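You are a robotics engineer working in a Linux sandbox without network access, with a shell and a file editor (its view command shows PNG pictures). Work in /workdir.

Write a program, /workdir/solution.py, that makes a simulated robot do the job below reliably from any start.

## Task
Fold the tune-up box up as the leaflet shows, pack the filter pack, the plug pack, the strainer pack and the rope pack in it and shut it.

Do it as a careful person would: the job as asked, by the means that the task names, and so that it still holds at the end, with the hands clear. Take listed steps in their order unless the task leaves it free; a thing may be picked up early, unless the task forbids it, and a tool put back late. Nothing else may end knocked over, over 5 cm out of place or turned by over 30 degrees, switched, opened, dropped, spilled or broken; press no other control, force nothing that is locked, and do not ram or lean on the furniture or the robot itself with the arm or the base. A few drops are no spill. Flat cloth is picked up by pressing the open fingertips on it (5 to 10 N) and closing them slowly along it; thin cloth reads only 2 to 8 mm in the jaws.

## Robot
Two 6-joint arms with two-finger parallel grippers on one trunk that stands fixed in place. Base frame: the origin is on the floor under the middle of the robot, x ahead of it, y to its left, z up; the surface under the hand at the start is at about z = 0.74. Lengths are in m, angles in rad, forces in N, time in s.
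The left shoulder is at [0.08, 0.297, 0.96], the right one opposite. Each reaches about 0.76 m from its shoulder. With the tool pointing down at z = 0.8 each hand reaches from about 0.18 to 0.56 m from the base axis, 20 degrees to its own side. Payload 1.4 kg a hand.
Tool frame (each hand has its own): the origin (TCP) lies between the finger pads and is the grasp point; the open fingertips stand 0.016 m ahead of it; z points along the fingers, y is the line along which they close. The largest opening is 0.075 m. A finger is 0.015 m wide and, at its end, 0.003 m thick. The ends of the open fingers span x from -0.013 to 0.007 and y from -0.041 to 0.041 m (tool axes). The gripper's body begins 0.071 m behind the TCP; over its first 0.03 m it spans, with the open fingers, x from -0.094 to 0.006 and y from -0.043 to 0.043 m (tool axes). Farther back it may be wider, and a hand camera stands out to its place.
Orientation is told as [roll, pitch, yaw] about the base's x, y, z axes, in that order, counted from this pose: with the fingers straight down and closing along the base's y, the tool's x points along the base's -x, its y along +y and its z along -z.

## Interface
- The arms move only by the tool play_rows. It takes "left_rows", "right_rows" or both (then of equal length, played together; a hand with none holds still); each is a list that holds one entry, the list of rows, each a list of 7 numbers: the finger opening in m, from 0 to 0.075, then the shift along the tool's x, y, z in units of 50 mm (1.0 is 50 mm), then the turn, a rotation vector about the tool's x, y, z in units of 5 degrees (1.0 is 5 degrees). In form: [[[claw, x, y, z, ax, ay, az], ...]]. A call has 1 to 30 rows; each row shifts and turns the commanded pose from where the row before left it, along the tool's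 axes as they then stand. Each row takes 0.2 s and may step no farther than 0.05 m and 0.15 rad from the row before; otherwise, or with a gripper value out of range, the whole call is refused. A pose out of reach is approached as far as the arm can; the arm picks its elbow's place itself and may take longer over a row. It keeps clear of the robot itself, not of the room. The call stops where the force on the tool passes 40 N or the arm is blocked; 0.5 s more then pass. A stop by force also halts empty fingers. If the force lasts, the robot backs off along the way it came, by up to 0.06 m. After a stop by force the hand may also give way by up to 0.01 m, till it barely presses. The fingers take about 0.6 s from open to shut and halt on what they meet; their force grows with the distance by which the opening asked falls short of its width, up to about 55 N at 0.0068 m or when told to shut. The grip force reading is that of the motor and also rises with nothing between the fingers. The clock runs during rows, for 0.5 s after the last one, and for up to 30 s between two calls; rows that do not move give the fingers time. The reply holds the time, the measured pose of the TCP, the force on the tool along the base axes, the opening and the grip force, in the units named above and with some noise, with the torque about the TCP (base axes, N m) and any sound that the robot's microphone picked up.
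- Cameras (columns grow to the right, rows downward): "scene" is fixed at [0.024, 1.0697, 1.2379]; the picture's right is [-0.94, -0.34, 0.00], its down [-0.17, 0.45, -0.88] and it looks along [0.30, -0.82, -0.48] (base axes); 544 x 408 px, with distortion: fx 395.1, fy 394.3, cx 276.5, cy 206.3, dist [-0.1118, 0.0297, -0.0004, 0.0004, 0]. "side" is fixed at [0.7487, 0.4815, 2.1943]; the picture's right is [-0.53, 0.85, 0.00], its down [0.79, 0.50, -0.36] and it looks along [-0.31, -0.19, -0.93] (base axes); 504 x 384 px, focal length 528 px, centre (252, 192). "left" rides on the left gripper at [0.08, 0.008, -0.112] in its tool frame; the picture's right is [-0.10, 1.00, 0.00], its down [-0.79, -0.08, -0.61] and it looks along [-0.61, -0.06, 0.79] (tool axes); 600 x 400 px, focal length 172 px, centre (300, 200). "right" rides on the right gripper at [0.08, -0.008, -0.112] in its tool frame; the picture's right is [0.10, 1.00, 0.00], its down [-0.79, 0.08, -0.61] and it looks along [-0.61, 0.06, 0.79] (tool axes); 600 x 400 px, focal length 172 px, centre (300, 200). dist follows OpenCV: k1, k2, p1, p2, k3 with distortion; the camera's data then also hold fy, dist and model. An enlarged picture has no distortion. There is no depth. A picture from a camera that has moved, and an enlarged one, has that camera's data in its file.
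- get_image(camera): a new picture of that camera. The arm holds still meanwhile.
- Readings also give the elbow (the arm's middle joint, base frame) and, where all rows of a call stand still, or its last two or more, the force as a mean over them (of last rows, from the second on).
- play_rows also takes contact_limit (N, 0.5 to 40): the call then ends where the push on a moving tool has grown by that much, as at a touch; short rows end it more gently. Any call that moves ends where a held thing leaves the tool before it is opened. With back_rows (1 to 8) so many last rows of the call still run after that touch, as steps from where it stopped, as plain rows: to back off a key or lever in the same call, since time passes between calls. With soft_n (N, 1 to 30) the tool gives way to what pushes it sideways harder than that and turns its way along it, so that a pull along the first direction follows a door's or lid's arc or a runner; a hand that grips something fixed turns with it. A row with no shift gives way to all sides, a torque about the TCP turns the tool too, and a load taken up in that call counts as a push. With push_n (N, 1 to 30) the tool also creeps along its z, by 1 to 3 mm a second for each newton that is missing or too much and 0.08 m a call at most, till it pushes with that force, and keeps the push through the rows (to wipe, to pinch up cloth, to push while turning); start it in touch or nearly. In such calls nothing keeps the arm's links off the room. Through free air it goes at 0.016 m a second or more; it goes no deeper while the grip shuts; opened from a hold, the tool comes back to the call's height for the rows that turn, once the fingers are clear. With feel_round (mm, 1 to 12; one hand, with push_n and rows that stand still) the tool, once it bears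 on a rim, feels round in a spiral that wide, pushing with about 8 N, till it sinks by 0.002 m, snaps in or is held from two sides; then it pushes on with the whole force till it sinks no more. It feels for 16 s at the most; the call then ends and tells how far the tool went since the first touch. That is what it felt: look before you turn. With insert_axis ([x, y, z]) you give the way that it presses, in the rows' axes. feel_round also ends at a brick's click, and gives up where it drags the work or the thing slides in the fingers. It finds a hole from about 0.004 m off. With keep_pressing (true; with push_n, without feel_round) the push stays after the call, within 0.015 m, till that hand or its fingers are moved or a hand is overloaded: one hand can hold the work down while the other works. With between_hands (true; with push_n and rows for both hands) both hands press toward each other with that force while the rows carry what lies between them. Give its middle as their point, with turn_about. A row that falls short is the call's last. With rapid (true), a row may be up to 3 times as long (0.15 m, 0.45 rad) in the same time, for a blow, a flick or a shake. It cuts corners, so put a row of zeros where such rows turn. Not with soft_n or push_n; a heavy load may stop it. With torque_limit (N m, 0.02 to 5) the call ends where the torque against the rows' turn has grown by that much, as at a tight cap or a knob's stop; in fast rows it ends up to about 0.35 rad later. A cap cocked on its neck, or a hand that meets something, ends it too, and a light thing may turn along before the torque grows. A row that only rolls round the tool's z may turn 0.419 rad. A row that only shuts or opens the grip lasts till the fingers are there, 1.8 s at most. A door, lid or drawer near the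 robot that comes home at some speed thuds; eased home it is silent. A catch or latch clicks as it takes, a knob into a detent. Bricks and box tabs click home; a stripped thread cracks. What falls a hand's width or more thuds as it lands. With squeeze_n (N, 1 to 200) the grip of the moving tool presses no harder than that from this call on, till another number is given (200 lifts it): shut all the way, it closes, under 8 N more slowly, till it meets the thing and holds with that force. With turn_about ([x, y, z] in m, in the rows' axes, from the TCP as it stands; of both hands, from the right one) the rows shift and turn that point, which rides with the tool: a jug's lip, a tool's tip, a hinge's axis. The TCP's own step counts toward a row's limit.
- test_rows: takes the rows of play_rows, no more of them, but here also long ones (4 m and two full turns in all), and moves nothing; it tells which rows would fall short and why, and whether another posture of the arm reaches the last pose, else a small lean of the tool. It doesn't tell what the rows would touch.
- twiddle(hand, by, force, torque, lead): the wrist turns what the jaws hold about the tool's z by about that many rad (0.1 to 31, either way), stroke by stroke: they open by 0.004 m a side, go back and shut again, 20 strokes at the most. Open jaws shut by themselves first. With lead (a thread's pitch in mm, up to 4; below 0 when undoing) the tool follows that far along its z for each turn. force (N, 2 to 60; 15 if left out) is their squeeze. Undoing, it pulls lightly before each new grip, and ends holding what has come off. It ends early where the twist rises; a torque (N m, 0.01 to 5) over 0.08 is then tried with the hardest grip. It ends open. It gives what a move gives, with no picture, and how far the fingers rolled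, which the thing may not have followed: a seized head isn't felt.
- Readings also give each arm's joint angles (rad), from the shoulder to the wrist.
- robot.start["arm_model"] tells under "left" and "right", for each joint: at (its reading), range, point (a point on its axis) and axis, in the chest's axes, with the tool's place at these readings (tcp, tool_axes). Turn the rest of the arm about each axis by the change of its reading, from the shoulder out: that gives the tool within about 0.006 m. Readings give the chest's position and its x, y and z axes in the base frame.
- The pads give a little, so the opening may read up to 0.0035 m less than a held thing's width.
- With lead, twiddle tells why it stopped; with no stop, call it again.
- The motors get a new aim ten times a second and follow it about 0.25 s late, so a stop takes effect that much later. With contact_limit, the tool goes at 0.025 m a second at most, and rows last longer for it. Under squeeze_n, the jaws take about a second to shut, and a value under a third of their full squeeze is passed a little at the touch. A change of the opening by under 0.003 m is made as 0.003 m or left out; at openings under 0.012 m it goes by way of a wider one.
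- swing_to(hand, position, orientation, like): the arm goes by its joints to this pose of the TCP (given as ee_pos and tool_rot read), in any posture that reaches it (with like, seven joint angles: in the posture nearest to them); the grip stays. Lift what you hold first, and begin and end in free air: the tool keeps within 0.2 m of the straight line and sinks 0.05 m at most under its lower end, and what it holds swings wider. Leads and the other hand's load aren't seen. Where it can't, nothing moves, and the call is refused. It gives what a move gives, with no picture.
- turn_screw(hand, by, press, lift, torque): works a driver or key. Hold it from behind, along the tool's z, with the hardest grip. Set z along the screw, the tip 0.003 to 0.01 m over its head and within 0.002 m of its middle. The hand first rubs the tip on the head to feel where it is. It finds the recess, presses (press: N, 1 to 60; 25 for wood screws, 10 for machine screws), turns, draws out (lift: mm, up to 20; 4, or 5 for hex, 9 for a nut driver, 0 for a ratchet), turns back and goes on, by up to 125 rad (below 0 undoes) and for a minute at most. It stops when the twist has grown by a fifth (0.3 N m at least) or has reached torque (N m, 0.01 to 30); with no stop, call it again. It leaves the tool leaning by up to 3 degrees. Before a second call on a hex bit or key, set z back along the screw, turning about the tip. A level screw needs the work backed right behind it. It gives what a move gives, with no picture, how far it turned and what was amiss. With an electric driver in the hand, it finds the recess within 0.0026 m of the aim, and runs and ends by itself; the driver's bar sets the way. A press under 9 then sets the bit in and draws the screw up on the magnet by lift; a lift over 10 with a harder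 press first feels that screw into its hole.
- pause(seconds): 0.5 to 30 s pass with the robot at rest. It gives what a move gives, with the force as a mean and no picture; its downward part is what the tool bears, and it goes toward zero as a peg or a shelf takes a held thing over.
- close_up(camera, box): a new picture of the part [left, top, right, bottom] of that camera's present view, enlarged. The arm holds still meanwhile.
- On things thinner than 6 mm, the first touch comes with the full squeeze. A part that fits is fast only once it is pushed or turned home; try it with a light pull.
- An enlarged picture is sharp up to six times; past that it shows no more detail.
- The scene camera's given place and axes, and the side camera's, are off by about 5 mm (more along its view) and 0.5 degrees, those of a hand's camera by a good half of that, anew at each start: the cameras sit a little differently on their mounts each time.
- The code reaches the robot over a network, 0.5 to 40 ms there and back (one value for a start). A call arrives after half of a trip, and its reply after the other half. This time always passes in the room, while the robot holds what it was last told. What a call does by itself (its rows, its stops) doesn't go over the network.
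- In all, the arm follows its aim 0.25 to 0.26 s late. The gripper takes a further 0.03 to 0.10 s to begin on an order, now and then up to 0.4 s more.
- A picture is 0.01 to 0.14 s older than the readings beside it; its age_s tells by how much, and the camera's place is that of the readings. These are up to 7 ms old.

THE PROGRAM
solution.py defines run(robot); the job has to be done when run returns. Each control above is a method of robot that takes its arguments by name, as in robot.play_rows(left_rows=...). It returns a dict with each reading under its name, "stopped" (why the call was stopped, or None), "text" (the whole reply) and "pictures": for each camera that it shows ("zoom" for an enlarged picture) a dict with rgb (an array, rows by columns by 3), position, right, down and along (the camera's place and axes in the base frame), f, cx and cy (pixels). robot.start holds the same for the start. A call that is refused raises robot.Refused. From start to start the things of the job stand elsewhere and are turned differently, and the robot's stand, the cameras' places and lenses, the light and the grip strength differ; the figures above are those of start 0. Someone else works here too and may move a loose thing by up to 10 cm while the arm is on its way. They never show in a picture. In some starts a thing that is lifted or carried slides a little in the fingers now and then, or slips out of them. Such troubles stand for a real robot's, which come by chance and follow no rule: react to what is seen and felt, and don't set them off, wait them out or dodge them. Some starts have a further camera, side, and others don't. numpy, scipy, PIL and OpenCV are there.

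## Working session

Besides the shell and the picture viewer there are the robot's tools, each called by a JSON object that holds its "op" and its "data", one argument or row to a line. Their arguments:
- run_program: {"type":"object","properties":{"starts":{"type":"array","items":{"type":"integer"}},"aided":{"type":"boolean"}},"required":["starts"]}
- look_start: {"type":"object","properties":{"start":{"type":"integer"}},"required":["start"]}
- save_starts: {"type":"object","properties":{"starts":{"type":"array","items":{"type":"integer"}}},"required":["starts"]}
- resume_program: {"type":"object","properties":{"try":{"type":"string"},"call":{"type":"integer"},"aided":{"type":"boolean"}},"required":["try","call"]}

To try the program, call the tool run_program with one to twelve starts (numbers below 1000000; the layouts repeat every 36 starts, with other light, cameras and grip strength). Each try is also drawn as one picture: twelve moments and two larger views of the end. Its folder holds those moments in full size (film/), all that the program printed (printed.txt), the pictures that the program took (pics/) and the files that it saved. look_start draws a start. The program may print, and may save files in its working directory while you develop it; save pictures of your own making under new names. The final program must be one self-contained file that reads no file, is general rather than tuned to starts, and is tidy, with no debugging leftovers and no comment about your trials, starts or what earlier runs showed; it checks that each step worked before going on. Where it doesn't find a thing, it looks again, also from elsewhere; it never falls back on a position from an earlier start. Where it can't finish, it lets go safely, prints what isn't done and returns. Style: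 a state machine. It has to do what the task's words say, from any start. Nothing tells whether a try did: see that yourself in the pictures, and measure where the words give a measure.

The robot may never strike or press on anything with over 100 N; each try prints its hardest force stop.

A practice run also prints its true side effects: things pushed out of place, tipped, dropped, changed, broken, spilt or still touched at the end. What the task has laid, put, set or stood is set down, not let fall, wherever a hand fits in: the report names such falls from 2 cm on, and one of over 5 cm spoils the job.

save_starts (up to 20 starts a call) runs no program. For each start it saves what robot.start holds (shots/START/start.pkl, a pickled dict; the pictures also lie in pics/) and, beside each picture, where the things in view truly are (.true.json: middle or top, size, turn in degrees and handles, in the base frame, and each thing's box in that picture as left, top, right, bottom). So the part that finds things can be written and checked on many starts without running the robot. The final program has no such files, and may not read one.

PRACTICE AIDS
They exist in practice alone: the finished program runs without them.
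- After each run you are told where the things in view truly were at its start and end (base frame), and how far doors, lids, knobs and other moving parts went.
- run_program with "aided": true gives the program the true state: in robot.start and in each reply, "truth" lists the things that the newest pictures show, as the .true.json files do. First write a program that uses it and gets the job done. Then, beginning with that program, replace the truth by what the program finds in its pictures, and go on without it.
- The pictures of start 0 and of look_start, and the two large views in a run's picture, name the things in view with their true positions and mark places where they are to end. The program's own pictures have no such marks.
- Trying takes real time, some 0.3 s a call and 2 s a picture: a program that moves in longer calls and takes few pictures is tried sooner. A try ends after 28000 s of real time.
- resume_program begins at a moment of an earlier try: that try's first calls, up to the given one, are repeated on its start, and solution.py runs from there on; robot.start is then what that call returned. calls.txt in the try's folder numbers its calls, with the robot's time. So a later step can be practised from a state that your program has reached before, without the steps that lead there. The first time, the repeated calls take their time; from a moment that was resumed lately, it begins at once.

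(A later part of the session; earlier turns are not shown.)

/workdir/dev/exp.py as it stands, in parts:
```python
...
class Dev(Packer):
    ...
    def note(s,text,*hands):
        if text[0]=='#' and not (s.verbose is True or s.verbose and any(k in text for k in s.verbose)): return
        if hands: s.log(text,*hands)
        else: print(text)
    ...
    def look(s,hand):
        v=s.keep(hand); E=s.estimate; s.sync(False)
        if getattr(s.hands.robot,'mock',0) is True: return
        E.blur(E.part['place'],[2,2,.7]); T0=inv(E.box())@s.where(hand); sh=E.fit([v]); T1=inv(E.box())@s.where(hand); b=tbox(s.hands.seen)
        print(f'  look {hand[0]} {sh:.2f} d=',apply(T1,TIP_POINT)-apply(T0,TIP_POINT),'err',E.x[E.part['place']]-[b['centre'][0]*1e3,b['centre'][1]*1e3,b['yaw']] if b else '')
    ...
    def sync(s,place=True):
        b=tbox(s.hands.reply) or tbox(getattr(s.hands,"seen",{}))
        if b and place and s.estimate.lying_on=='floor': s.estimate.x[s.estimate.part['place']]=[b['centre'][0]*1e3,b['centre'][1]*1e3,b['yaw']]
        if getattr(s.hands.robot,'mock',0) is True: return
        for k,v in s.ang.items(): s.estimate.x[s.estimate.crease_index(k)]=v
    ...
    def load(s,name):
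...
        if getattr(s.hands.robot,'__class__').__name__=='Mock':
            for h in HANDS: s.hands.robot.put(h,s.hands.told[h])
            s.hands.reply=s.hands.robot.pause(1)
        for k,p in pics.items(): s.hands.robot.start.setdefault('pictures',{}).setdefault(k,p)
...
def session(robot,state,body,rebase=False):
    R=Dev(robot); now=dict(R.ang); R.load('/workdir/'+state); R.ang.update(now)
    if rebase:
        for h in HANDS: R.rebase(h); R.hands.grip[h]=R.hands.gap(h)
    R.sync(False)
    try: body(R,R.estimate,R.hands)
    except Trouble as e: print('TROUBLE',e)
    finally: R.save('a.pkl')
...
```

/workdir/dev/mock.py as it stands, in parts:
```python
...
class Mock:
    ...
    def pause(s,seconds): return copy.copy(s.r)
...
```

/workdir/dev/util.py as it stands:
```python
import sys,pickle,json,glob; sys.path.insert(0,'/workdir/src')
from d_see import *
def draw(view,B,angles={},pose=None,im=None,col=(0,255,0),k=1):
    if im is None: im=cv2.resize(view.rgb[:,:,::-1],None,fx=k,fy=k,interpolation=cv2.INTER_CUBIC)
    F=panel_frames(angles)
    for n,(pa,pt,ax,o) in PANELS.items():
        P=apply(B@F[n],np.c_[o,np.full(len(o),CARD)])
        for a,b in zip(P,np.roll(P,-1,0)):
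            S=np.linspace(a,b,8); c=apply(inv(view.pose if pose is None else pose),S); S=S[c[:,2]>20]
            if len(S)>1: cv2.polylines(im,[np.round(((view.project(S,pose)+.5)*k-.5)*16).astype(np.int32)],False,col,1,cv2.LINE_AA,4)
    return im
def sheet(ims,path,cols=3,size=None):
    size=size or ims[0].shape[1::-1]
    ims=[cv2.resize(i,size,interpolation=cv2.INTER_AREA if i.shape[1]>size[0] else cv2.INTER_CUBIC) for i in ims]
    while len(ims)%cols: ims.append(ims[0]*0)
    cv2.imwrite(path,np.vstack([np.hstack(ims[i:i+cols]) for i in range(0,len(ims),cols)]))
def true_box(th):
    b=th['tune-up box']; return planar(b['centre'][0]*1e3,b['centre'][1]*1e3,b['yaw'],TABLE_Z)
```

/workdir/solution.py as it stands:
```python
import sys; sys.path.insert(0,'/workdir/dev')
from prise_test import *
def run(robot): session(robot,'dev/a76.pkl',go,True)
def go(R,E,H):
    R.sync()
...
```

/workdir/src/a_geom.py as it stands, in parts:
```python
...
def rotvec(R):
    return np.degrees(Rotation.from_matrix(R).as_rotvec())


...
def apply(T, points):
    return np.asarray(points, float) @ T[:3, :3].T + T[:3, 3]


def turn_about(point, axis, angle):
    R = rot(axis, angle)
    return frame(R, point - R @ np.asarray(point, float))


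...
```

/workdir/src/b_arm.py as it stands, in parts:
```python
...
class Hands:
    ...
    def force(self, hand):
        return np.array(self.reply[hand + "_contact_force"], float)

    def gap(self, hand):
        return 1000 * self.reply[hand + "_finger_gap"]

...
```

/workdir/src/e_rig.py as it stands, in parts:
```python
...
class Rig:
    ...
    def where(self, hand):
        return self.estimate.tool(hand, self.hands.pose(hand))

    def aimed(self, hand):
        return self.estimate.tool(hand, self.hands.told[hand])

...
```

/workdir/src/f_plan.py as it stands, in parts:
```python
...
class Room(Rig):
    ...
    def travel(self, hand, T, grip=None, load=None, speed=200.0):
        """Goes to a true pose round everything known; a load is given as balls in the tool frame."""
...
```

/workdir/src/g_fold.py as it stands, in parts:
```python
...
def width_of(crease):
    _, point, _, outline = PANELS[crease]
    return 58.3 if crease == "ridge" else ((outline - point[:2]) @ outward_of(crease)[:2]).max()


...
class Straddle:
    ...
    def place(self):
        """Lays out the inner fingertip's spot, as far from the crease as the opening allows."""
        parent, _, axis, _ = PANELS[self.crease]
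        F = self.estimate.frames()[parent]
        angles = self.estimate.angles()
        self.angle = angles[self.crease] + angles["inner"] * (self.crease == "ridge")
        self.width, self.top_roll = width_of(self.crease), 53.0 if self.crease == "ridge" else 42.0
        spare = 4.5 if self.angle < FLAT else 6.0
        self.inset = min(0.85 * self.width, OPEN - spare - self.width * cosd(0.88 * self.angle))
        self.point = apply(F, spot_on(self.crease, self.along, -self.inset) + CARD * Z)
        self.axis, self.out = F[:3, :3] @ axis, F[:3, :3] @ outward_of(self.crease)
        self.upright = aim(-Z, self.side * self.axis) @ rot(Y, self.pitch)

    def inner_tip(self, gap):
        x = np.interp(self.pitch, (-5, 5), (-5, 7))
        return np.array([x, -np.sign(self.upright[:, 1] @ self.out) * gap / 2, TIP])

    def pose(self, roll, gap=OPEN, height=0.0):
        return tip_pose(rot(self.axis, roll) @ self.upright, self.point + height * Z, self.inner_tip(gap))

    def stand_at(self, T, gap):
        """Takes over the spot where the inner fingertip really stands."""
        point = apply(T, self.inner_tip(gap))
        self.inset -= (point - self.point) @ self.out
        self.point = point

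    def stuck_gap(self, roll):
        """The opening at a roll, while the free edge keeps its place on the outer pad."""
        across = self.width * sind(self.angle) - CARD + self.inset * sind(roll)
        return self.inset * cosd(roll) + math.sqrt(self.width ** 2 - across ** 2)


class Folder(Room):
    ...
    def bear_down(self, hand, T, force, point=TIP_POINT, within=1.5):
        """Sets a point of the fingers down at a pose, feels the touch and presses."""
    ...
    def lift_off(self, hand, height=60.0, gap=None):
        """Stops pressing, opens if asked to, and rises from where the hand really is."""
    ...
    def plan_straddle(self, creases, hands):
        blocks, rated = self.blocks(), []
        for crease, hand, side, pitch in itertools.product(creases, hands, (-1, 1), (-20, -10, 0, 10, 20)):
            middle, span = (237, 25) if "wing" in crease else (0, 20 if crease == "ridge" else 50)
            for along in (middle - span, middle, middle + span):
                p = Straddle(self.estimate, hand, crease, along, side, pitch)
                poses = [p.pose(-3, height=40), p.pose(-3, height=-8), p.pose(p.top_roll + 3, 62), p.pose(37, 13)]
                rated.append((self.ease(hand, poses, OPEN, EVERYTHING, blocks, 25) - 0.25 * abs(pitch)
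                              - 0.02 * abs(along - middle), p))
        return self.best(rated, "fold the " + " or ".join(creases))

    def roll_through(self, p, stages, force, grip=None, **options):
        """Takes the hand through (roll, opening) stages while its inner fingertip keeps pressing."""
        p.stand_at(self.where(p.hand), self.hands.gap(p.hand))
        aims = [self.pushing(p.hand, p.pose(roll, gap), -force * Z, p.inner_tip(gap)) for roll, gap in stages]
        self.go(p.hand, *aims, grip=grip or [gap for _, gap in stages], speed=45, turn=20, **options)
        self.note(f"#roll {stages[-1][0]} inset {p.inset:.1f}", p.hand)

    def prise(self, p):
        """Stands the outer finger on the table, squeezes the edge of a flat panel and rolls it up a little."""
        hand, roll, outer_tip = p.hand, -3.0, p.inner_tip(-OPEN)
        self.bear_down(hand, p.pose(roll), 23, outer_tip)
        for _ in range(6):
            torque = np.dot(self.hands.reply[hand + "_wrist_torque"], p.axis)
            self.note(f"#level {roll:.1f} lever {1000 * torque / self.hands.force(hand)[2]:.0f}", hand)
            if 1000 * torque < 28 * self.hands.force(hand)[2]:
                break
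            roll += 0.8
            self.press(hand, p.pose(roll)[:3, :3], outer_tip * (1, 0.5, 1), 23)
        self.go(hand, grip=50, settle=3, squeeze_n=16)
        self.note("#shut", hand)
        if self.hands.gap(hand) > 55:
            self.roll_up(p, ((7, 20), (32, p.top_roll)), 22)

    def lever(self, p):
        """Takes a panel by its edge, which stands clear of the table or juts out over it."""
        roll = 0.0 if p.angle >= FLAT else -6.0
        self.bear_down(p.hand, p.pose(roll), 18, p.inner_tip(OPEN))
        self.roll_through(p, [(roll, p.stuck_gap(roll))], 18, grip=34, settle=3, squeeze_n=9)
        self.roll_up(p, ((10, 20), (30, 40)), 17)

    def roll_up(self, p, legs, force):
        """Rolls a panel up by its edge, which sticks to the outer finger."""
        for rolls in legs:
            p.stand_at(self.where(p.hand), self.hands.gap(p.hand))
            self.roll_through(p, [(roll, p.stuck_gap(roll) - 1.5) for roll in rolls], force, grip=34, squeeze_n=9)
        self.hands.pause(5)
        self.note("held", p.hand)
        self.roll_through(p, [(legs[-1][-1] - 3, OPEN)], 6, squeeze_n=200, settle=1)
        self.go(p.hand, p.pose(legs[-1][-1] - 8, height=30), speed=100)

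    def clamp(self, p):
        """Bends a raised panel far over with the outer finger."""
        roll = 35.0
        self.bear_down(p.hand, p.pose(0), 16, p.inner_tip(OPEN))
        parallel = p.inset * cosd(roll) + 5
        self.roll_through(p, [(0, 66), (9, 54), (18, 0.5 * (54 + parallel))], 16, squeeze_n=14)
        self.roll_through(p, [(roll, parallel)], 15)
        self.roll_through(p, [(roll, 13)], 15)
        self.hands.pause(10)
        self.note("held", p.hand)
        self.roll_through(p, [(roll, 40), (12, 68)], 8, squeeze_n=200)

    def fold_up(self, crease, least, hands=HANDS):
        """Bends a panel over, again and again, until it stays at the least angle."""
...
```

```bash
cd /workdir; cat dev/exp.py dev/mock.py dev/prise_test.py; cat runs/076_start21/solution.py
```

```text
import sys; sys.path.insert(0,'/workdir/src'); sys.path.insert(0,'/workdir/dev')
from i_pack import *
from util import draw,sheet,true_box
import pickle,os,copy
from scipy.spatial import ConvexHull
np.set_printoptions(precision=1,suppress=True,linewidth=200)
NAMES={'left side':'near side','right side':'far side','left front ear':'near front ear','right front ear':'far front ear','left back ear':'near back ear','right back ear':'far back ear','front wall':'front','wall top':'ridge','inner wall':'inner','back wall':'back','lid':'lid','lid flap':'flap','left lid wing':'near wing','right lid wing':'far wing'}
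SHORT={'near side':'nS','far side':'fS','near front ear':'nFE','far front ear':'fFE','near back ear':'nBE','far back ear':'fBE','front':'F','ridge':'R','inner':'I','back':'B','lid':'L','flap':'T','near wing':'nW','far wing':'fW'}
def true_angles(reply):
    return {NAMES[t['name'][12:]]:t['now'] for t in reply.get('truth',[]) if t['name'][12:] in NAMES}
def tbox(reply):
    for t in reply.get('truth',[]):
        if t['name']=='tune-up box': return t
def ints(v): return ','.join(str(int(round(x))) for x in v)
SHOWN={}
def fmt(a,every=False):
    new=[k for k in CREASES if k in a and (every or abs(a[k]-SHOWN.get(k,0))>1.5)]; SHOWN.update({k:a[k] for k in new})
    return ' '.join(f'{SHORT[k]}={a[k]:.0f}' for k in new)
class Dev(Packer):
    verbose=False
    def note(s,text,*hands):
        if text[0]=='#' and not (s.verbose is True or s.verbose and any(k in text for k in s.verbose)): return
        if hands: s.log(text,*hands)
        else: print(text)
    def __init__(s,robot):
        if 'left_ee_pos' not in robot.start: robot.start=robot.pause(seconds=0.5)
        super().__init__(robot); mv=s.hands.move
        def loud(*a,**k):
            r=mv(*a,**k)
            if r: print('   !!',r[:90],[l[:250] for l in s.hands.reply['text'].split('\n') if 'out of reach' in l])
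            return r
        if getattr(robot,'mock',0) is True:
            s.hands.force=lambda h:np.array([0,0,.1]); s.bear_down=lambda h,T,*a,**k:s.go(h,T)
        s.hands.move=loud; s.shots=[]; s.ang={}; s.ang.update(true_angles(robot.start))
    def log(s,tag,*hands):
        r=s.hands.reply; a=true_angles(r); s.ang.update(a); b=tbox(r); out=f"{r['time']:.0f}s {tag} {fmt(a)}"
        if b: out+=f" box={b['centre'][0]*1e3:.0f},{b['centre'][1]*1e3:.0f},{b['yaw']:.0f}"+(f" z{b['centre'][2]*1e3:.0f} tilt{b['tilt']}" if b['tilt'] or b['centre'][2]>.7435 else '')
        for h in hands:
            T=inv(s.estimate.box())@s.where(h); Bx=s.estimate.box()[:3,:3]
            out+=f" | {h[0]} {ints(apply(T,(1,0,TIP)))} F={ints(Bx.T@s.hands.force(h))} g={s.hands.gap(h):.1f}/{r[h+'_grip_force']:.0f}N"
        for k in r:
            if 'sound' in k or 'heard' in k: out+=f' {k}={r[k]}'
        print(out)
    def shot(s,tag,cams=('scene',),centre=(0,0,40),r=170):
        for c in cams:
            v=s.view(c,None if c in HANDS else apply(s.estimate.box(),np.array(centre)+cuboid((-r,r),(-r,r),(-r*.3,r*.5))))
            s.ang.update(true_angles(s.hands.seen))
            im=cv2.resize(v.rgb[:,:,::-1],(544,408)); cv2.putText(im,tag,(3,18),0,.6,(0,0,255),2); s.shots.append(im)
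        sheet(s.shots[-12:],'sheet.png',3)
    def look(s,hand):
        v=s.keep(hand); E=s.estimate; s.sync(False)
        if getattr(s.hands.robot,'mock',0) is True: return
        E.blur(E.part['place'],[2,2,.7]); T0=inv(E.box())@s.where(hand); sh=E.fit([v]); T1=inv(E.box())@s.where(hand); b=tbox(s.hands.seen)
        print(f'  look {hand[0]} {sh:.2f} d=',apply(T1,TIP_POINT)-apply(T0,TIP_POINT),'err',E.x[E.part['place']]-[b['centre'][0]*1e3,b['centre'][1]*1e3,b['yaw']] if b else '')
    def assume(s,angles,sure=True):
        for k,v in angles.items(): s.estimate.x[s.estimate.crease_index(k)]=v
    def truth_packs(s,reply):
        for t in reply.get('truth',[]):
            if t['name'].endswith(' pack'): s.put(t['name'][:-5],planar(t['centre'][0]*1e3,t['centre'][1]*1e3,t['yaw'],t['centre'][2]*1e3))
    def see_pack(s,hand,name):
        s.keep(hand); s.truth_packs(s.hands.seen)
        if getattr(s.hands.robot,'mock',0) is True: s.hands.robot.width=PACK_SIZES[name][1]/1e3
    def see_held(s,hand,name,grasp):
        s.keep(hand); return grasp
    def on_table(s,b,m): return b[:,0].min()>288+m
    def keep(s,cam,around=None):
        v=s.view(cam,around); s.ang.update(true_angles(s.hands.seen)); s.k=getattr(s,'k',0)+1
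        pickle.dump(dict(view=v,est=copy.deepcopy(s.estimate),ang=dict(s.ang),box=tbox(s.hands.seen),truth=s.hands.seen.get('truth')),open(f'v{s.k:03d}.pkl','wb')); return v
    def disturbed(s,*creases):
        s.log('after'); s.sync(False); s.estimate.blur(s.estimate.part['place'],[4,4,1.5])
    def sync(s,place=True):
        b=tbox(s.hands.reply) or tbox(getattr(s.hands,"seen",{}))
        if b and place and s.estimate.lying_on=='floor': s.estimate.x[s.estimate.part['place']]=[b['centre'][0]*1e3,b['centre'][1]*1e3,b['yaw']]
        if getattr(s.hands.robot,'mock',0) is True: return
        for k,v in s.ang.items(): s.estimate.x[s.estimate.crease_index(k)]=v
    def mark(s,name):
        s.hands.pause(.5); s.save(f'm_{name}.pkl'); print(f"MARK {name} {s.hands.reply['time']:.1f}")
    def save(s,name): s.estimate.things=s.things; pickle.dump((s.estimate,s.hands.told,s.hands.grip,s.ang,{k:dict(p) for k,p in s.hands.robot.start['pictures'].items()}),open(name,'wb'))
    def load(s,name):
        s.estimate,s.hands.told,s.hands.grip,s.ang,pics=pickle.load(open(name,'rb')); s.estimate.__dict__.setdefault('lying_on','floor'); s.things=s.estimate.__dict__.pop('things',{})
        if getattr(s.hands.robot,'__class__').__name__=='Mock':
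            for h in HANDS: s.hands.robot.put(h,s.hands.told[h])
            s.hands.reply=s.hands.robot.pause(1)
        for k,p in pics.items(): s.hands.robot.start.setdefault('pictures',{}).setdefault(k,p)
def lean(yaw,pitch=0,roll=0): return rot(Z,yaw)@rot(Y,-pitch)@rot(X,roll)@TOOL_DOWN
def home(hand): s=side_of(hand); return frame(lean(0),(250,s*400,930))
def calibrate(R):
    E=R.estimate; R.sync(); c=E.box()[:3,3]
    for hand in HANDS:
        s=side_of(hand); R.swing(other(hand),home(other(hand)))
        for i,(dx,dy,z,yaw,pitch,roll) in enumerate([(-60,0,880,-20,0,0),(0,-50,800,-40,20,0),(0,-50,800,-40,45,0),(0,0,800,-90,30,0),(-30,0,800,-40,10,35),(-30,0,800,-40,10,-35),(-60,60,800,30,0,0),(-100,0,800,-120,0,0)]):
            T=frame(lean(s*yaw,pitch,s*roll),(c[0]+dx,c[1]+s*dy,z))
            if posture(hand,T)[1]<3 or not R.swing(hand,T): continue
            b=R.where(hand); sh=E.fit([R.view(hand)]); print(hand,i,round(sh,2),R.where(hand)[:3,3]-b[:3,3])
        R.swing(hand,frame(lean(-s*40),(c[0],c[1]+10,785)))
        v=R.view(hand,apply(R.where(hand),cuboid((-12,25),(-60,60),(16,)))); print(E.fit_fingertips(v,R.hands.gap(hand)),E.x[E.part[hand,'mount']])
        print(E.fit([R.view(hand)]))
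        R.swing(hand,home(hand))
    for c in ('scene','side'):
        print(c,E.fit([R.view(c,np.vstack(panel_slabs(E.frames())))]),E.x[E.part[c]])

def press(R,hand,Rb,uv,z=CARD,force=12,grip=0):
    B=R.estimate.box(); T=lambda h:B@tip_pose(Rb,(*uv,z+h))
    R.go(hand,T(25),grip=grip); R.go(hand,T(5),speed=60)
    R.go(hand,T(-8),speed=15,contact_limit=3); R.log('touch',hand)
    if force: R.go(hand,shift(0,0,-force/2.5)@R.aimed(hand),speed=20); R.log('press',hand)

def tips(R,hand,T):
    E=R.estimate
    print('swing',R.swing(hand,T))
    v=R.view(hand,apply(R.where(hand),cuboid((-12,25),(-60,60),(16,)))); print(E.fit_fingertips(v,R.hands.gap(hand)),E.x[E.part[hand,'mount']])
    print(E.fit([R.view(hand)]))
def refit(R,hand):
    b=R.where(hand); sh=R.estimate.fit([R.view(hand)]); print('refit',hand,round(sh,2),R.where(hand)[:3,3]-b[:3,3])
def touch(R,hand,Rb,uv,z,force=6,tip=(0,0,TIP),grip=0):
    """returns the height at which the surface was felt"""
    B=R.estimate.box(); T=lambda h:B@tip_pose(Rb,(*uv,h),tip)
    R.go(hand,T(z+12),grip=grip,speed=80); h=z-3
    for i in range(6):
        R.go(hand,T(h),speed=25,settle=2); f=R.hands.force(hand)[2]; m=apply(inv(B)@R.where(hand),tip)[2]
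        if f>4 and m-h>2: break
        h-=3
    s=m+0.15*f; print(f'touch {hand} expected {z} felt {s:.1f} F={f}')
    R.go(hand,T(s-force/1.7),speed=25,settle=2)
    return s
def session(robot,state,body,rebase=False):
    R=Dev(robot); now=dict(R.ang); R.load('/workdir/'+state); R.ang.update(now)
    if rebase:
        for h in HANDS: R.rebase(h); R.hands.grip[h]=R.hands.gap(h)
    R.sync(False)
    try: body(R,R.estimate,R.hands)
    except Trouble as e: print('TROUBLE',e)
    finally: R.save('a.pkl')
def L(R,tag,*hs):
    H=R.hands; a=true_angles(H.reply); SHOWN.update(a); R.log(tag+' '+' '.join(f'{SHORT[k]}:{a[k]}' for k in R.watch if k in a),*hs)
    for l in H.reply['text'].split('\n'):
        if any(k in l for k in ('sound','heard','click','mic')): print('   >>',l[:150])
Dev.L=L; Dev.watch=('front','ridge','inner','near side','far side')
def worst(R,hand,T,gap,b,touched):
    body,fingers=arm_balls(T,posture(hand,T)[2]),finger_balls(T,gap)
    g=[(x,'b:'+n) for x,n in zip(b.gaps(body),b.names)]+[(x,'f:'+n) for x,n in zip(b.gaps(fingers),b.names) if n not in touched]+[((body[:,2]-body[:,3]).min()-740,'table')]
    x,n=min(g); return round(R.joint_room(hand,T)),round(x),n
"""dry run: python3 dev/mock.py [state.pkl]  (kinematics only)"""
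import sys,pickle,os,runpy,copy; sys.path.insert(0,'/workdir/src'); sys.path.insert(0,'/workdir/dev')
from b_arm import *
class Mock:
    class Refused(Exception): pass
    mock=True; width=.003; sq=200
    def __init__(s):
        s.start=pickle.load(open('/workdir/shots/21/start.pkl','rb')); s.r=dict(s.start); s.r['stopped']=None; s.r['text']=''; s.n=0
        s.start['stopped']=None
        s.T={h:Hands(s).pose(h) for h in HANDS}
    def put(s,h,T):
        s.T[h]=T; s.r[h+'_ee_pos']=(T[:3,3]/1000).tolist(); s.r[h+'_tool_rot']=Rotation.from_matrix(T[:3,:3]@TOOL_DOWN).as_euler('xyz').tolist()
    def play_rows(s,**k):
        s.sq=k.get('squeeze_n',s.sq); s.n+=1; assert set(k)<={'left_rows','right_rows','contact_limit','back_rows','soft_n','push_n','keep_pressing','torque_limit','squeeze_n','turn_about','rapid'},k
        for h in HANDS:
            if h+'_rows' in k:
                rows=k[h+'_rows'][0]; assert 1<=len(rows)<=30
                T=s.T[h]; z0=T[2,3] if abs(s.r[h+'_contact_force'][2])<10 and len(rows)<6 else -1e3 if len(rows)>=6 else T[2,3]+7
                for r in rows:
                    assert 0<=r[0]<=.075 and np.linalg.norm(r[1:4])<=1 and np.linalg.norm(r[4:])*5<=8.59,r
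                    T=T@frame(from_rotvec(np.array(r[4:])*5),np.array(r[1:4])*50)
                s.put(h,T); s.r[h+'_finger_gap']=max(rows[-1][0],s.width if s.sq==12 else .003); s.r[h+'_contact_force']=[0,0,20*(s.T[h][2,3]<z0-5)]
        s.r['time']+=1; return copy.copy(s.r)
    def pause(s,seconds): return copy.copy(s.r)
    def swing_to(s,hand,position,orientation,like):
        s.put(hand,frame(Rotation.from_euler('xyz',orientation).as_matrix()@TOOL_DOWN,np.array(position)*1e3)); return copy.copy(s.r)
    def pic(s,c):
        p=dict(s.start['pictures'][c])
        if c in HANDS:
            C=s.T[c]@camera_mount(c); p.update(position=C[:3,3]/1e3,right=C[:3,0],down=C[:3,1],along=C[:3,2],rgb=p['rgb']*0)
        return p
    def get_image(s,camera): return {'pictures':{camera:s.pic(camera)}}
    def close_up(s,camera,box): return {'pictures':{'zoom':s.pic(camera)}}
if __name__=='__main__':
    os.makedirs('/tmp/mock',exist_ok=True); os.chdir('/tmp/mock')
    m=Mock(); runpy.run_path('/workdir/solution.py')['run'](m); print('calls',m.n)
from exp import *
def trial(R,crease,sq,down,turn,rolls,short,pitch=None,hands=HANDS):
    E,H=R.estimate,R.hands; R.watch=(crease,)
    note=R.note; R.note=lambda *a:None
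    p=R.plan_straddle([crease],hands); h=p.hand
    if pitch is not None: p.pitch=pitch; p.place()
    R.travel(h,p.pose(0,height=45),grip=OPEN); R.look(h); p.place()
    roll=-3.; outer=p.inner_tip(-OPEN); R.bear_down(h,p.pose(roll),down,outer)
    for _ in range(6):
        if 1000*np.dot(H.reply[h+'_wrist_torque'],p.axis)<28*H.force(h)[2]: break
        roll+=.8; R.press(h,p.pose(roll)[:3,:3],outer*(1,.5,1),down)
    R.go(h,grip=58,settle=3,squeeze_n=sq); out=f'{crease} {h[0]} pitch {p.pitch} roll0 {roll:.1f} shut {H.gap(h):.1f}/{H.reply[h+"_grip_force"]:.0f}'
    if H.gap(h)>61 or crease in('flap','far wing') and H.gap(h)>60:
        inset=H.gap(h)-p.width+.5
        for leg in rolls:
            p.stand_at(R.where(h),H.gap(h)); p.inset=inset; g0=H.gap(h); r0=leg[0]
            aims=[R.pushing(h,p.pose(r,p.stuck_gap(r)-1.5),-down*Z,p.inner_tip(p.stuck_gap(r)-1.5)) for r in leg]
            R.go(h,*aims,grip=p.stuck_gap(leg[-1])-short,speed=45,turn=turn,squeeze_n=sq)
            out+=f' | r{leg[-1]} a={true_angles(H.reply).get(crease,-1):.0f} g={H.gap(h):.1f}/{H.reply[h+"_grip_force"]:.0f} F={H.force(h)[2]:.0f} x={p.stuck_gap(leg[-1]):.1f}'
        R.roll_through(p,[(rolls[-1][-1]-3,OPEN)],6,squeeze_n=200,settle=1)
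    R.go(h,shift(0,0,25)@R.where(h),p.pose(0,height=70),grip=OPEN,speed=100,settle=1,squeeze_n=200); R.rebase(h); R.note=note
    b=tbox(H.reply); print(out,'rest',true_angles(H.reply).get(crease),b and ints(np.array(b['centre'][:2])*1e3)); R.ang.update(true_angles(H.reply)); R.sync(False); E.blur(E.part['place'],[4,4,1.5])
import sys; sys.path.insert(0,'/workdir/dev')
from exp import *
def run(robot): session(robot,'dev/s21a.pkl',go,True)
def go(R,E,H):
    R.watch=('back','lid','flap','near wing','far wing')
    mock=getattr(H.robot,'mock',0) is True
    def fold(c,least,hands=HANDS):
        if mock: R.plan_straddle([c],hands); R.assume({c:least+5})
        else: R.fold_up(c,least,hands)
    R.sync(); HOME=planar(395,25,0,TABLE_Z)
    for n,p in dict(filter=(372,-276,173,753),plug=(489,-223,16,752.5),strainer=(621,-353,8,754),rope=(631,-236,-141,752)).items(): R.put(n,planar(*p))
    note=R.note; R.note=lambda t,*h:None if t.startswith(('best','hold','fork','gripped','dragged','work','down','shut')) else note(t,*h)
    fold('near side',76); R.drag('left','near side',planar(400,50,0,TABLE_Z)); fold('far side',76); R.mark('sides')
    R.drag('left','near side',planar(400,50,0,TABLE_Z))
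    for e in ('near back ear','far back ear'): R.turn_back_ear(e); mock and R.assume({e:85})
    R.turn_front_ears(['near front ear','far front ear']); mock and R.assume({'near front ear':85,'far front ear':85}); R.mark('ears')
    fold('ridge',14,('left',)); R.drag('left','near side',planar(390,45,0,TABLE_Z)); R.mark('ridge')
    R.roll_front(); mock and R.assume({'front':90,'ridge':80,'inner':99}); R.drag('left','near side',planar(395,15,0,TABLE_Z)); R.mark('front')
    R.tip_up(); mock and R.assume({'back':43}); R.mark('up')
```

```bash
cd /workdir; cat runs/079*/printed.txt | cut -c1-260; cat runs/079*/solution.py; grep -n -E "#level|#shut|#roll|held|after" runs/077_start21/printed.txt | cut -c1-150 | head -40; cat runs/078*/printed.txt | cut -c1-150 | head -50
```

```text
  look l 0.92 d= [-0.4 -1.3 -0.6] err [ 0.3  1.5 -0.1]
far side l pitch -20 roll0 -2.2 shut 68.9/15 | r12 a=20 g=66.5/12 F=24 x=69.0 | r20 a=29 g=62.6/8 F=24 x=68.3 | r28 a=38 g=60.5/4 F=24 x=67.3 | r40 a=20 g=56.3/0 F=19 x=65.0 rest 20.0 398,53
  look l 0.99 d= [ 2.5 -1.9  0.5] err [-0.7  2.  -0.1]
far wing l pitch 0 roll0 -2.2 shut 69.6/15 | r12 a=0 g=61.6/0 F=26 x=69.5 | r20 a=0 g=61.2/0 F=26 x=68.2 | r28 a=0 g=59.5/0 F=24 x=66.2 | r40 a=0 g=55.3/0 F=24 x=62.1 rest 0.1 397,53
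  look l 0.98 d= [ 2.1 -1.5  1. ] err [0.2 3.1 0.3]
flap l pitch 0 roll0 -2.2 shut 64.4/15 | r12 a=20 g=63.0/14 F=25 x=64.5 | r20 a=32 g=58.4/8 F=23 x=63.6 | r28 a=10 g=53.9/0 F=20 x=62.1 | r40 a=10 g=53.6/0 F=22 x=59.2 rest 10.4 397,55
  look l 0.86 d= [-1.4  2.  -1.4] err [ 0.7 -0.4  0.6]
ridge l pitch -20 roll0 -2.2 shut 67.5/15 | r12 a=9 g=65.5/11 F=26 x=67.8 | r20 a=14 g=63.0/9 F=28 x=67.4 | r28 a=23 g=60.9/6 F=27 x=66.8 | r40 a=35 g=58.1/2 F=25 x=65.6 rest 11.2 397,53
import sys; sys.path.insert(0,'/workdir/dev')
from prise_test import *
def run(robot): session(robot,'dev/a76.pkl',go,True)
def go(R,E,H):
    R.sync()
    for c in ('far side','far wing','flap','ridge'): trial(R,c,18,23,12,((4,8,12),(16,20),(24,28),(34,40)),7,hands=('left',))
5:449s after nS=82 box=399,52,0
11:457s #level -3.0 lever 37  box=399,52,0 | l 111,9,-2 F=1,-2,23 g=74.5/0N
12:458s #level -2.2 lever -37  box=399,52,0 | l 109,8,-3 F=7,-1,24 g=74.2/0N
13:464s #shut  box=400,52,0 | l 108,8,-3 F=3,-2,25 g=69.6/13N
  look l 0.95 d= [-0.4 -1.4 -0.6] err [ 0.3  1.6 -0.1]
far side l pitch -20 roll0 -2.2 shut 70.7/15 | r12 a=2 g=72.4/0 F=27 in=26 | r20 a=2 g=72.1/0 F=27 in=28 | r28 a=2 g=71.7/0 F=28 in=30 | r40 a=2 g=67.
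  look l 0.99 d= [ 1.4 -2.   0.5] err [ 0.1  2.2 -0.1]
far wing l pitch 0 roll0 -2.2 shut 68.9/15 | r12 a=1 g=68.9/0 F=29 in=32 | r20 a=1 g=68.6/0 F=28 in=32 | r28 a=1 g=68.3/0 F=26 in=35 | r40 a=1 g=61.2/
  look l 0.98 d= [ 2.7 -1.5  1.1] err [-0.5  2.3  0.3]
flap l pitch 0 roll0 -2.2 shut 67.9/15 | r12 a=22 g=66.1/14 F=25 in=23 | r20 a=33 g=62.6/9 F=25 in=24 | r28 a=16 g=57.4/0 F=24 in=23 | r40 a=16 g=52.2
  look l 0.89 d= [-1.2  0.4 -1.4] err [ 0.8 -0.9  0.6]
   !! stopped in row 4 (left hand): the force on the tool passed its limit at 42 N (the readings []
TROUBLE the arm was stopped: stopped in row 4 (left hand): the force on the tool passed its limit at 42 N (the readings are from after the stop); the 
```

```bash
cd /workdir; cat > solution.py <<'E'
import sys; sys.path.insert(0,'/workdir/dev')
from exp import *
def run(robot): session(robot,'dev/a76.pkl',go,True)
def go(R,E,H):
    R.sync(); R.note=lambda *a:None
    for crease,pitch in (('far wing',0),('far side',-20)):
        p=R.plan_straddle([crease],('left',)); h=p.hand; p.pitch=pitch; p.place()
        R.travel(h,p.pose(0,height=45),grip=OPEN); R.look(h); p.place()
        outer=p.inner_tip(-OPEN); R.bear_down(h,p.pose(-3),22,outer)
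        def st():
            W=R.where(h); r=rotvec(W[:3,:3]@p.upright.T)@p.axis
            return f"{1000*np.dot(H.reply[h+'_wrist_torque'],p.axis)/H.force(h)[2]:.0f}({H.force(h)[2]:.0f},{r:.1f})"
        A=R.aimed(h); c=apply(R.where(h),outer*(1,0,1)); out=crease+' '+st()+' up:'
        for d in np.arange(.5,6.1,.5):
            R.go(h,turn_about(c,p.axis,d)@A,settle=2); out+=' '+st()
        out+='\n down:'
        for d in np.arange(5.5,-.1,-.5):
            R.go(h,turn_about(c,p.axis,d)@A,settle=2); out+=' '+st()
        print(out); R.lift_off(h)
E
python3 dev/mock.py | tail -3 | cut -c1-100
```

```text
far side -102(0,-3.0) up: -102(0,-2.5) -102(0,-2.0) -102(0,-1.5) -102(0,-1.0) -102(0,-0.5) -102(0,0.
 down: -102(0,2.5) -102(0,2.0) -102(0,1.5) -102(0,1.0) -102(0,0.5) -102(0,0.0) -102(0,-0.5) -102(0,-
calls 56
```

{"op": "resume_program", "data": {
  "try": "077_start21",
  "call": 257,
  "aided": true
}}

```text
start 21: the program ran to its end; ended at 524 s after 64 calls; force stops 0; side effects: none; picture: runs/080_start21/film.png
truly, at the start (base frame, m): tune-up box middle [0.462, 0.039, 0.741], turned -1.0 degrees; filter pack middle [0.372, -0.276, 0.753], turned 173.0 degrees; tune-up box inside top [0.462, 0.041, 0.743], turned -1.0 degrees; plug pack middle [0.489, -0.223, 0.752], turned 16.0 degrees; strainer pack middle [0.621, -0.353, 0.754], turned 8.0 degrees; rope pack middle [0.631, -0.236, 0.752], turned -141.0 degrees; tune-up box left side middle [0.339, 0.042, 0.741], turned to 0.0 degrees (shut 90.0, open 0.0); tune-up box left front ear middle [0.337, -0.071, 0.741], turned to -0.0 degrees (shut 90.0, open 0.0); tune-up box left back ear middle [0.341, 0.154, 0.741], turned to 0.0 degrees (shut 90.0, open 0.0);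 tune-up box front wall middle [0.46, -0.074, 0.741], turned to -0.0 degrees (shut 90.0, open 0.0); tune-up box back wall middle [0.464, 0.153, 0.741], turned to -0.0 degrees (shut 90.0, open 0.0); tune-up box wall top middle [0.459, -0.104, 0.741], turned to -0.0 degrees (shut 90.0, open 0.0); tune-up box left lid wing middle [0.354, 0.266, 0.741], turned to 0.0 degrees (shut 90.0, open 0.0); tune-up box inner wall middle [0.459, -0.133, 0.741], turned to -0.0 degrees (shut 90.0, open 0.0); tune-up box lid middle [0.466, 0.261, 0.741], turned to 0.0 degrees (shut 90.0, open 0.0); tune-up box right side middle [0.585, 0.037, 0.741], turned to 0.0 degrees (shut 90.0, open 0.0)
truly, at the end (base frame, m): tune-up box middle [0.398, 0.052, 0.742], turned 0.0 degrees; filter pack middle [0.372, -0.276, 0.753], turned 173.0 degrees; tune-up box inside top [0.398, 0.054, 0.743], turned 0.0 degrees; plug pack middle [0.489, -0.223, 0.752], turned 16.0 degrees; strainer pack middle [0.621, -0.353, 0.754], turned 8.0 degrees; rope pack middle [0.631, -0.236, 0.752], turned -141.0 degrees; tune-up box right side middle [0.522, 0.053, 0.742], turned to 0.4 degrees (shut 90.0, open 0.0); tune-up box right back ear middle [0.521, 0.165, 0.742], turned to 0.0 degrees (shut 90.0, open 0.0); tune-up box right front ear middle [0.522, -0.06, 0.742], turned to 0.1 degrees (shut 90.0, open 0.0); tune-up box back wall middle [0.398, 0.166, 0.741], turned to -0.0 degrees (shut 90.0, open 0.0); tune-up box front wall middle [0.399, -0.061, 0.742], turned to 0.0 degrees (shut 90.0, open 0.0); tune-up box wall top middle [0.399, -0.091, 0.742], turned to 0.0 degrees (shut 90.0, open 0.0); tune-up box left side middle [0.298, 0.052, 0.768], turned to 82.3 degrees (shut 90.0, open 0.0); tune-up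 box right lid wing middle [0.51, 0.278, 0.742], turned to 0.1 degrees (shut 90.0, open 0.0); tune-up box inner wall middle [0.399, -0.12, 0.742], turned to 0.0 degrees (shut 90.0, open 0.0); tune-up box left back ear middle [0.298, 0.164, 0.768], turned to -0.5 degrees (shut 90.0, open 0.0)
truly, parts that move: tune-up box left side turns from 90 (shut) to 0 (open) degrees: 0 at the start, 0 to 82.4 on the way, 82.3 at the end; tune-up box left front ear turns from 90 (shut) to 0 (open) degrees: -0 at the start, -0.6 to -0 on the way, -0.6 at the end; tune-up box left back ear turns from 90 (shut) to 0 (open) degrees: 0 at the start, -0.6 to 0 on the way, -0.5 at the end; tune-up box front wall turns from 90 (shut) to 0 (open) degrees: -0 at the start, -0 to -0 on the way, 0 at the end; tune-up box back wall turns from 90 (shut) to 0 (open) degrees: -0 at the start, -0 to -0 on the way, -0 at the end; tune-up box wall top turns from 90 (shut) to 0 (open) degrees: -0 at the start, -0 to -0 on the way, 0 at the end; tune-up box left lid wing turns from 90 (shut) to 0 (open) degrees: 0 at the start, 0 to 0.1 on the way, 0.1 at the end; tune-up box inner wall turns from 90 (shut) to 0 (open) degrees: -0 at the start, -0 to -0 on the way, 0 at the end
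  look l 0.99 d= [-0.4 -0.8  0.6] err [-0.3  1.  -0.2]
far wing 38(21,-4.5) up: 39(22,-4.2) -16(23,-3.9) -36(23,-3.3) -39(24,-2.9) -38(24,-2.7) -39(24,-2.3) -36(26,-1.7) -37(26,-1.3) -37(26,-0.9) -39(28,-0.5) -38(28,0.2) -38(28,0.8)
 down: -38(28,0.3) -36(27,-0.2) -35(26,-0.6) -35(26,-1.3) -39(25,-1.3) -36(24,-2.0) -36(23,-2.6) -35(22,-3.0) -35(21,-3.5) -35(22,-3.8) 35(23,-4.1) 38(23,-4.8)
  look l 0.97 d= [-1.2 -2.1 -0.6] err [0.8 2.2 0.1]
far side 38(23,-4.3) up: 26(22,-3.8) -6(23,-3.5) -5(24,-3.5) -20(22,-3.3) -37(22,-3.1) -37(23,-2.7) -37(24,-2.4) -40(23,-1.9) -38(23,-1.9) -37(25,-1.5) -39(25,-0.8) -36(26,-0.5)
 down: -38(25,-0.8) -37(23,-1.4) -34(25,-1.4) -35(25,-2.2) -37(22,-2.4) -34(23,-2.8) -35(23,-3.1) 17(23,-3.6) 31(22,-3.8) 35(23,-4.0) 38(22,-4.3) 36(24,-4.5)
```

```bash
cd /workdir; python3 - <<'E'
import re
s=open('src/g_fold.py').read()
a=s.index('    def prise(self, p):'); b=s.index('    def lever(self, p):')
s=s[:a]+'''    def level(self, p):
        """Rolls a hand that stands on its outer fingertip until the inner one bears most of the load."""
        aimed, middle = self.aimed(p.hand), apply(self.where(p.hand), p.inner_tip(0))
        for roll in np.arange(0.4, 6, 0.4):
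            if np.dot(self.hands.reply[p.hand + "_wrist_torque"], p.axis) < 0:
                return
            self.go(p.hand, turn_about(middle, p.axis, roll) @ aimed, settle=1)
            self.note(f"#level {roll:.1f} lever {1000 * np.dot(self.hands.reply[p.hand + '_wrist_torque'], p.axis) / self.hands.force(p.hand)[2]:.0f}")

    def prise(self, p):
        """Stands the outer finger on the table, squeezes the edge of a flat panel and rolls it up a little."""
        self.bear_down(p.hand, p.pose(-4), 22, p.inner_tip(-OPEN))
        self.level(p)
        self.go(p.hand, grip=p.width + 4, settle=3, squeeze_n=16)
        self.note("#shut", p.hand)
        if self.hands.gap(p.hand) > p.width + 8:
            self.roll_up(p, ((4, 12), (19, 26), (32, 38))[:2 + (p.crease == "ridge")], 22, 16)

'''+s[b:]
s=s.replace("self.roll_up(p, ((10, 20), (30, 40)), 17)","self.roll_up(p, ((10, 20), (30, 40)), 17, 9)")
a=s.index('    def roll_up(self, p, legs, force):'); b=s.index('    def clamp(self, p):')
s=s[:a]+'''    def roll_up(self, p, legs, force, squeeze):
        """Rolls a panel up by its edge, which sticks to the outer finger."""
        for rolls in legs:
            stages = [(roll, p.stuck_gap(roll) - 1.5) for roll in rolls]
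            self.roll_through(p, stages, force, grip=stages[-1][1] - 12, squeeze_n=squeeze, turn=14)
        self.hands.pause(3)
        self.note("held", p.hand)
        self.roll_through(p, [(legs[-1][-1] - 3, OPEN)], 6, squeeze_n=200, settle=1)
        self.go(p.hand, p.pose(legs[-1][-1] - 8, height=30), speed=100)

'''+s[b:]
s=s.replace('''speed=45, turn=20, **options)
        self.note(f"#roll''','''**{"speed": 45.0, "turn": 20.0, **options})
        self.note(f"#roll''')
s=s.replace('''        point = apply(T, self.inner_tip(gap))
        self.inset -= (point - self.point) @ self.out
        self.point = point
''','''        self.point = apply(T, self.inner_tip(gap))
''')
s=s.replace(", self.top_roll = width_of(self.crease), 53.0 if self.crease == \"ridge\" else 42.0"," = width_of(self.crease)").replace("p.pose(p.top_roll + 3, 62)","p.pose(44, 62)")
open('src/g_fold.py','w').write(s)
E
grep -n "top_roll" src/*.py
cat > solution.py <<'E'
import sys; sys.path.insert(0,'/workdir/dev')
from exp import *
def run(robot): session(robot,'dev/a76.pkl',go,True)
def go(R,E,H):
    R.sync(); R.verbose=('shut','roll','level')
    for crease,least in (('far wing',6),('far side',76),('flap',6),('ridge',6)):
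        R.fold_up(crease,least,('left',))
E
sed -i 's/^        self.note(f"#roll {stages\[-1\]\[0\]} inset {p.inset:.1f}", p.hand)/        self.note(f"#roll {stages[-1][0]}", p.hand)/' src/g_fold.py
python3 dev/mock.py | tail -3 | cut -c1-100
```

```text
25s after 
TROUBLE the far wing does not stay up
calls 25
```

{"op": "resume_program", "data": {
  "try": "077_start21",
  "call": 257,
  "aided": true
}}

```text
start 21: the program ran to its end; ended at 702 s after 151 calls; force stops 0; side effects: none; picture: runs/081_start21/film.png
truly, at the start (base frame, m): tune-up box middle [0.462, 0.039, 0.741], turned -1.0 degrees; filter pack middle [0.372, -0.276, 0.753], turned 173.0 degrees; tune-up box inside top [0.462, 0.041, 0.743], turned -1.0 degrees; plug pack middle [0.489, -0.223, 0.752], turned 16.0 degrees; strainer pack middle [0.621, -0.353, 0.754], turned 8.0 degrees; rope pack middle [0.631, -0.236, 0.752], turned -141.0 degrees; tune-up box left side middle [0.339, 0.042, 0.741], turned to 0.0 degrees (shut 90.0, open 0.0); tune-up box left front ear middle [0.337, -0.071, 0.741], turned to -0.0 degrees (shut 90.0, open 0.0); tune-up box left back ear middle [0.341, 0.154, 0.741], turned to 0.0 degrees (shut 90.0, open 0.0); tune-up box front wall middle [0.46, -0.074, 0.741], turned to -0.0 degrees (shut 90.0, open 0.0); tune-up box back wall middle [0.464, 0.153, 0.741], turned to -0.0 degrees (shut 90.0, open 0.0); tune-up box wall top middle [0.459, -0.104, 0.741], turned to -0.0 degrees (shut 90.0, open 0.0); tune-up box left lid wing middle [0.354, 0.266, 0.741], turned to 0.0 degrees (shut 90.0, open 0.0); tune-up box inner wall middle [0.459, -0.133, 0.741], turned to -0.0 degrees (shut 90.0, open 0.0); tune-up box lid middle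 [0.466, 0.261, 0.741], turned to 0.0 degrees (shut 90.0, open 0.0); tune-up box right side middle [0.585, 0.037, 0.741], turned to 0.0 degrees (shut 90.0, open 0.0)
truly, at the end (base frame, m): tune-up box middle [0.351, 0.069, 0.742], turned -2.0 degrees; filter pack middle [0.372, -0.276, 0.753], turned 173.0 degrees; tune-up box inside top [0.351, 0.07, 0.743], turned -2.0 degrees; plug pack middle [0.489, -0.223, 0.752], turned 16.0 degrees; strainer pack middle [0.621, -0.353, 0.754], turned 8.0 degrees; rope pack middle [0.631, -0.236, 0.752], turned -141.0 degrees; tune-up box inner wall middle [0.346, -0.103, 0.748], turned to 2.3 degrees (shut 90.0, open 0.0); tune-up box wall top middle [0.347, -0.074, 0.742], turned to 10.0 degrees (shut 90.0, open 0.0); tune-up box front wall middle [0.348, -0.045, 0.742], turned to -0.1 degrees (shut 90.0, open 0.0); tune-up box left front ear middle [0.247, -0.04, 0.768], turned to -0.6 degrees (shut 90.0, open 0.0); tune-up box right front ear middle [0.449, -0.047, 0.768], turned to -1.1 degrees (shut 90.0, open 0.0); tune-up box left side middle [0.251, 0.072, 0.768], turned to 81.0 degrees (shut 90.0, open 0.0); tune-up box right side middle [0.453, 0.065, 0.768], turned to 79.9 degrees (shut 90.0, open 0.0); tune-up box back wall middle [0.355, 0.182, 0.741], turned to 0.0 degrees (shut 90.0, open 0.0); tune-up box left back ear middle [0.254, 0.185, 0.768], turned to -0.5 degrees (shut 90.0, open 0.0); tune-up box right back ear middle [0.457, 0.178, 0.767], turned to -1.1 degrees (shut 90.0, open 0.0)
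truly, parts that move: tune-up box left side turns from 90 (shut) to 0 (open) degrees: 0 at the start, 0 to 82.4 on the way, 81 at the end; tune-up box left front ear turns from 90 (shut) to 0 (open) degrees: -0 at the start, -0.6 to -0 on the way, -0.6 at the end; tune-up box left back ear turns from 90 (shut) to 0 (open) degrees: 0 at the start, -0.6 to 0 on the way, -0.5 at the end; tune-up box front wall turns from 90 (shut) to 0 (open) degrees: -0 at the start, -0.1 to 0.1 on the way, -0.1 at the end; tune-up box back wall turns from 90 (shut) to 0 (open) degrees: -0 at the start, -0.1 to -0 on the way, 0 at the end; tune-up box wall top turns from 90 (shut) to 0 (open) degrees: -0 at the start, -0 to 27.6 on the way, 10 at the end; tune-up box left lid wing turns from 90 (shut) to 0 (open) degrees: 0 at the start, 0 to 0.1 on the way, 0.1 at the end; tune-up box inner wall turns from 90 (shut) to 0 (open) degrees: -0 at the start, -0.8 to 15.9 on the way, 2.3 at the end
3,60,-1 | l 82,10,13 F=-1,-1,14 g=33.9/0N
578s #roll 37 fS=60 box=363,60,-1 | l 101,9,28 F=-1,-1,5 g=74.5/0N
581s after  box=361,61,-1
  look l 1.00 d= [ 0.7 -2.2 -0.1] err [2.4 3.7 0.2]
587s #roll 18 fS=92 box=362,62,-1 | l 79,8,10 F=-3,2,22 g=45.8/0N
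589s #roll 35.0 fS=114 box=362,62,-1 | l 70,9,12 F=-1,0,17 g=36.4/0N
590s #roll 35.0 fS=135 box=358,63,-1 | l 64,9,8 F=3,-1,11 g=14.3/5N
601s held  box=358,63,-1 | l 64,9,8 F=3,-2,9 g=14.3/4N
604s #roll 12 fS=80 box=357,63,-1 | l 95,9,12 F=-1,1,9 g=67.9/0N
605s after  box=355,64,-1
  look l 0.97 d= [ 6.4 -3.2 -0.4] err [2.2 4.2 0. ]
best fold the flap: 25.0
  look l 0.96 d= [0.8 1.9 0.6] err [ 1.   2.9 -0.3]
#level 0.4 lever 38
#level 0.8 lever 38
#level 1.2 lever 38
#level 1.6 lever 36
#level 2.0 lever 21
#level 2.4 lever 20
#level 2.8 lever -12
626s #shut  box=354,66,-1 | l -1,312,0 F=1,3,23 g=69.3/13N
628s #roll 12 T=22 box=354,66,-1 | l -1,311,9 F=0,1,22 g=67.5/12N
630s #roll 26 T=41 box=354,65,-1 | l -1,306,16 F=2,-1,18 g=60.5/5N
633s held T=16 box=354,64,-1 | l -1,305,14 F=-1,-1,16 g=53.6/0N
634s #roll 23  box=354,64,-1 | l -1,317,18 F=2,0,11 g=74.5/0N
637s after  box=354,64,-1
  look l 0.96 d= [0.4 0.8 0.2] err [ 1.   2.2 -0.4]
best fold the ridge: 21.1
  look l 0.99 d= [-0.4  3.6 -2. ] err [ 1.  -0.2 -0.2]
#level 0.4 lever 35
#level 0.8 lever 37
#level 1.2 lever 34
#level 1.6 lever 35
#level 2.0 lever 18
#level 2.4 lever -6
659s #shut  box=354,62,-1 | l -9,-160,-1 F=0,-3,22 g=66.5/13N
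662s #roll 12 R=9 I=9 box=354,62,-1 | l -9,-162,7 F=0,-1,21 g=61.9/10N
663s #roll 26 R=18 I=15 box=354,62,-1 | l -11,-160,13 F=2,-2,19 g=57.7/6N
664s #roll 38 R=1 I=-1 box=354,66,-1 | l -11,-157,16 F=0,-1,16 g=52.8/0N
668s held  box=354,66,-1 | l -11,-157,16 F=1,-2,16 g=52.8/0N
670s #roll 35  box=354,66,-1 | l -9,-169,26 F=0,3,9 g=74.5/0N
673s after  box=353,69,-2
  look l 1.00 d= [ 4.3 -4.2 -0.3] err [-0.1 -1.2  0.1]
#level 0.4 lever 37
#level 0.8 lever 34
#level 1.2 lever 24
#level 1.6 lever 26
#level 2.0 lever 9
#level 2.4 lever -24
689s #shut  box=352,67,-2 | l -10,-159,-1 F=0,-3,22 g=67.2/14N
691s #roll 12 R=11 I=8 box=352,67,-2 | l -11,-161,7 F=2,-1,22 g=62.3/10N
692s #roll 26 R=18 I=15 box=352,67,-2 | l -12,-160,13 F=0,-2,19 g=56.7/7N
694s #roll 38 R=28 box=352,67,-2 | l -13,-158,16 F=1,-2,17 g=54.2/4N
697s held  box=352,67,-2 | l -13,-157,16 F=2,-3,17 g=54.2/4N
699s #roll 35 R=10 I=2 box=352,67,-2 | l -10,-170,26 F=0,3,11 g=74.5/0N
702s after  box=351,69,-2
  look l 1.00 d= [ 1.5  0.1 -0.3] err [ 0.7 -1.2  0. ]
```

```bash
cd /workdir; grep -v level runs/081_start21/printed.txt | cut -c1-110 | head -34
```

```text
best fold the far wing: 25.0
  look l 0.98 d= [-0.5 -0.8  0.7] err [-0.3  1.  -0.2]
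466s #shut nS=82 box=401,52,0 | l 97,237,-3 F=5,-1,22 g=69.6/13N
467s #roll 12 fW=25 box=401,52,0 | l 95,238,6 F=0,-1,26 g=67.9/15N
469s #roll 26 fW=44 box=400,52,0 | l 89,237,12 F=0,0,19 g=60.9/4N
472s held fW=18 box=400,52,0 | l 88,237,11 F=0,-1,20 g=53.2/0N
474s #roll 23  box=400,52,0 | l 103,237,18 F=-3,-1,10 g=74.2/0N
476s after  box=399,52,0
  look l 1.00 d= [ 1.5 -2.3  0.1] err [0.3 2.3 0.3]
best fold the far side: 20.0
  look l 0.99 d= [-0.2 -0.2 -0.2] err [0.5 2.4 0.4]
497s #shut  box=400,52,1 | l 109,7,-2 F=1,-1,23 g=68.9/14N
499s #roll 12 fS=19 box=400,52,1 | l 107,7,6 F=0,-1,21 g=64.8/10N
501s #roll 26 fS=34 box=400,52,1 | l 105,8,11 F=1,-1,20 g=57.4/6N
504s held fS=33 box=399,52,0 | l 106,7,11 F=1,-1,18 g=54.9/4N
506s #roll 23 fS=13 box=399,52,0 | l 121,6,19 F=-3,2,12 g=74.5/0N
509s after  box=397,52,0
  look l 0.99 d= [ 1.6 -2.3  0.1] err [0.9 4.  0.6]
514s #roll 0.0  box=397,52,0 | l 112,6,2 F=3,-1,18 g=67.5/10N
516s #roll 20 fS=39 box=397,52,0 | l 107,7,12 F=1,-1,15 g=60.2/7N
518s #roll 40 fS=43 box=388,54,0 | l 98,8,17 F=2,-2,10 g=48.3/9N
521s held  box=388,54,0 | l 98,8,17 F=2,-1,10 g=47.9/8N
523s #roll 37 fS=20 box=387,54,0 | l 111,9,27 F=0,0,7 g=74.2/0N
526s after  box=385,55,0
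  look l 1.00 d= [12.2 -1.2 -0.1] err [0.9 3.1 0.2]
532s #roll 0.0  box=385,55,0 | l 111,8,2 F=1,-1,22 g=66.8/10N
533s #roll 20 fS=45 box=385,55,0 | l 106,8,12 F=0,0,20 g=59.5/7N
535s #roll 40 fS=58 box=377,56,0 | l 98,9,17 F=4,-2,10 g=47.3/11N
539s held  box=377,56,0 | l 98,9,17 F=2,-2,12 g=47.3/12N
540s #roll 37 fS=29 box=377,56,0 | l 112,9,27 F=0,-1,8 g=74.5/0N
544s after  box=375,57,0
  look l 1.00 d= [10.1 -1.2  0.2] err [ 1.1  3.2 -0.3]
550s #roll 0.0  box=375,57,0 | l 107,8,2 F=2,-2,19 g=67.2/9N
552s #roll 20 fS=57 box=375,57,0 | l 101,8,12 F=0,0,19 g=56.7/6N
```

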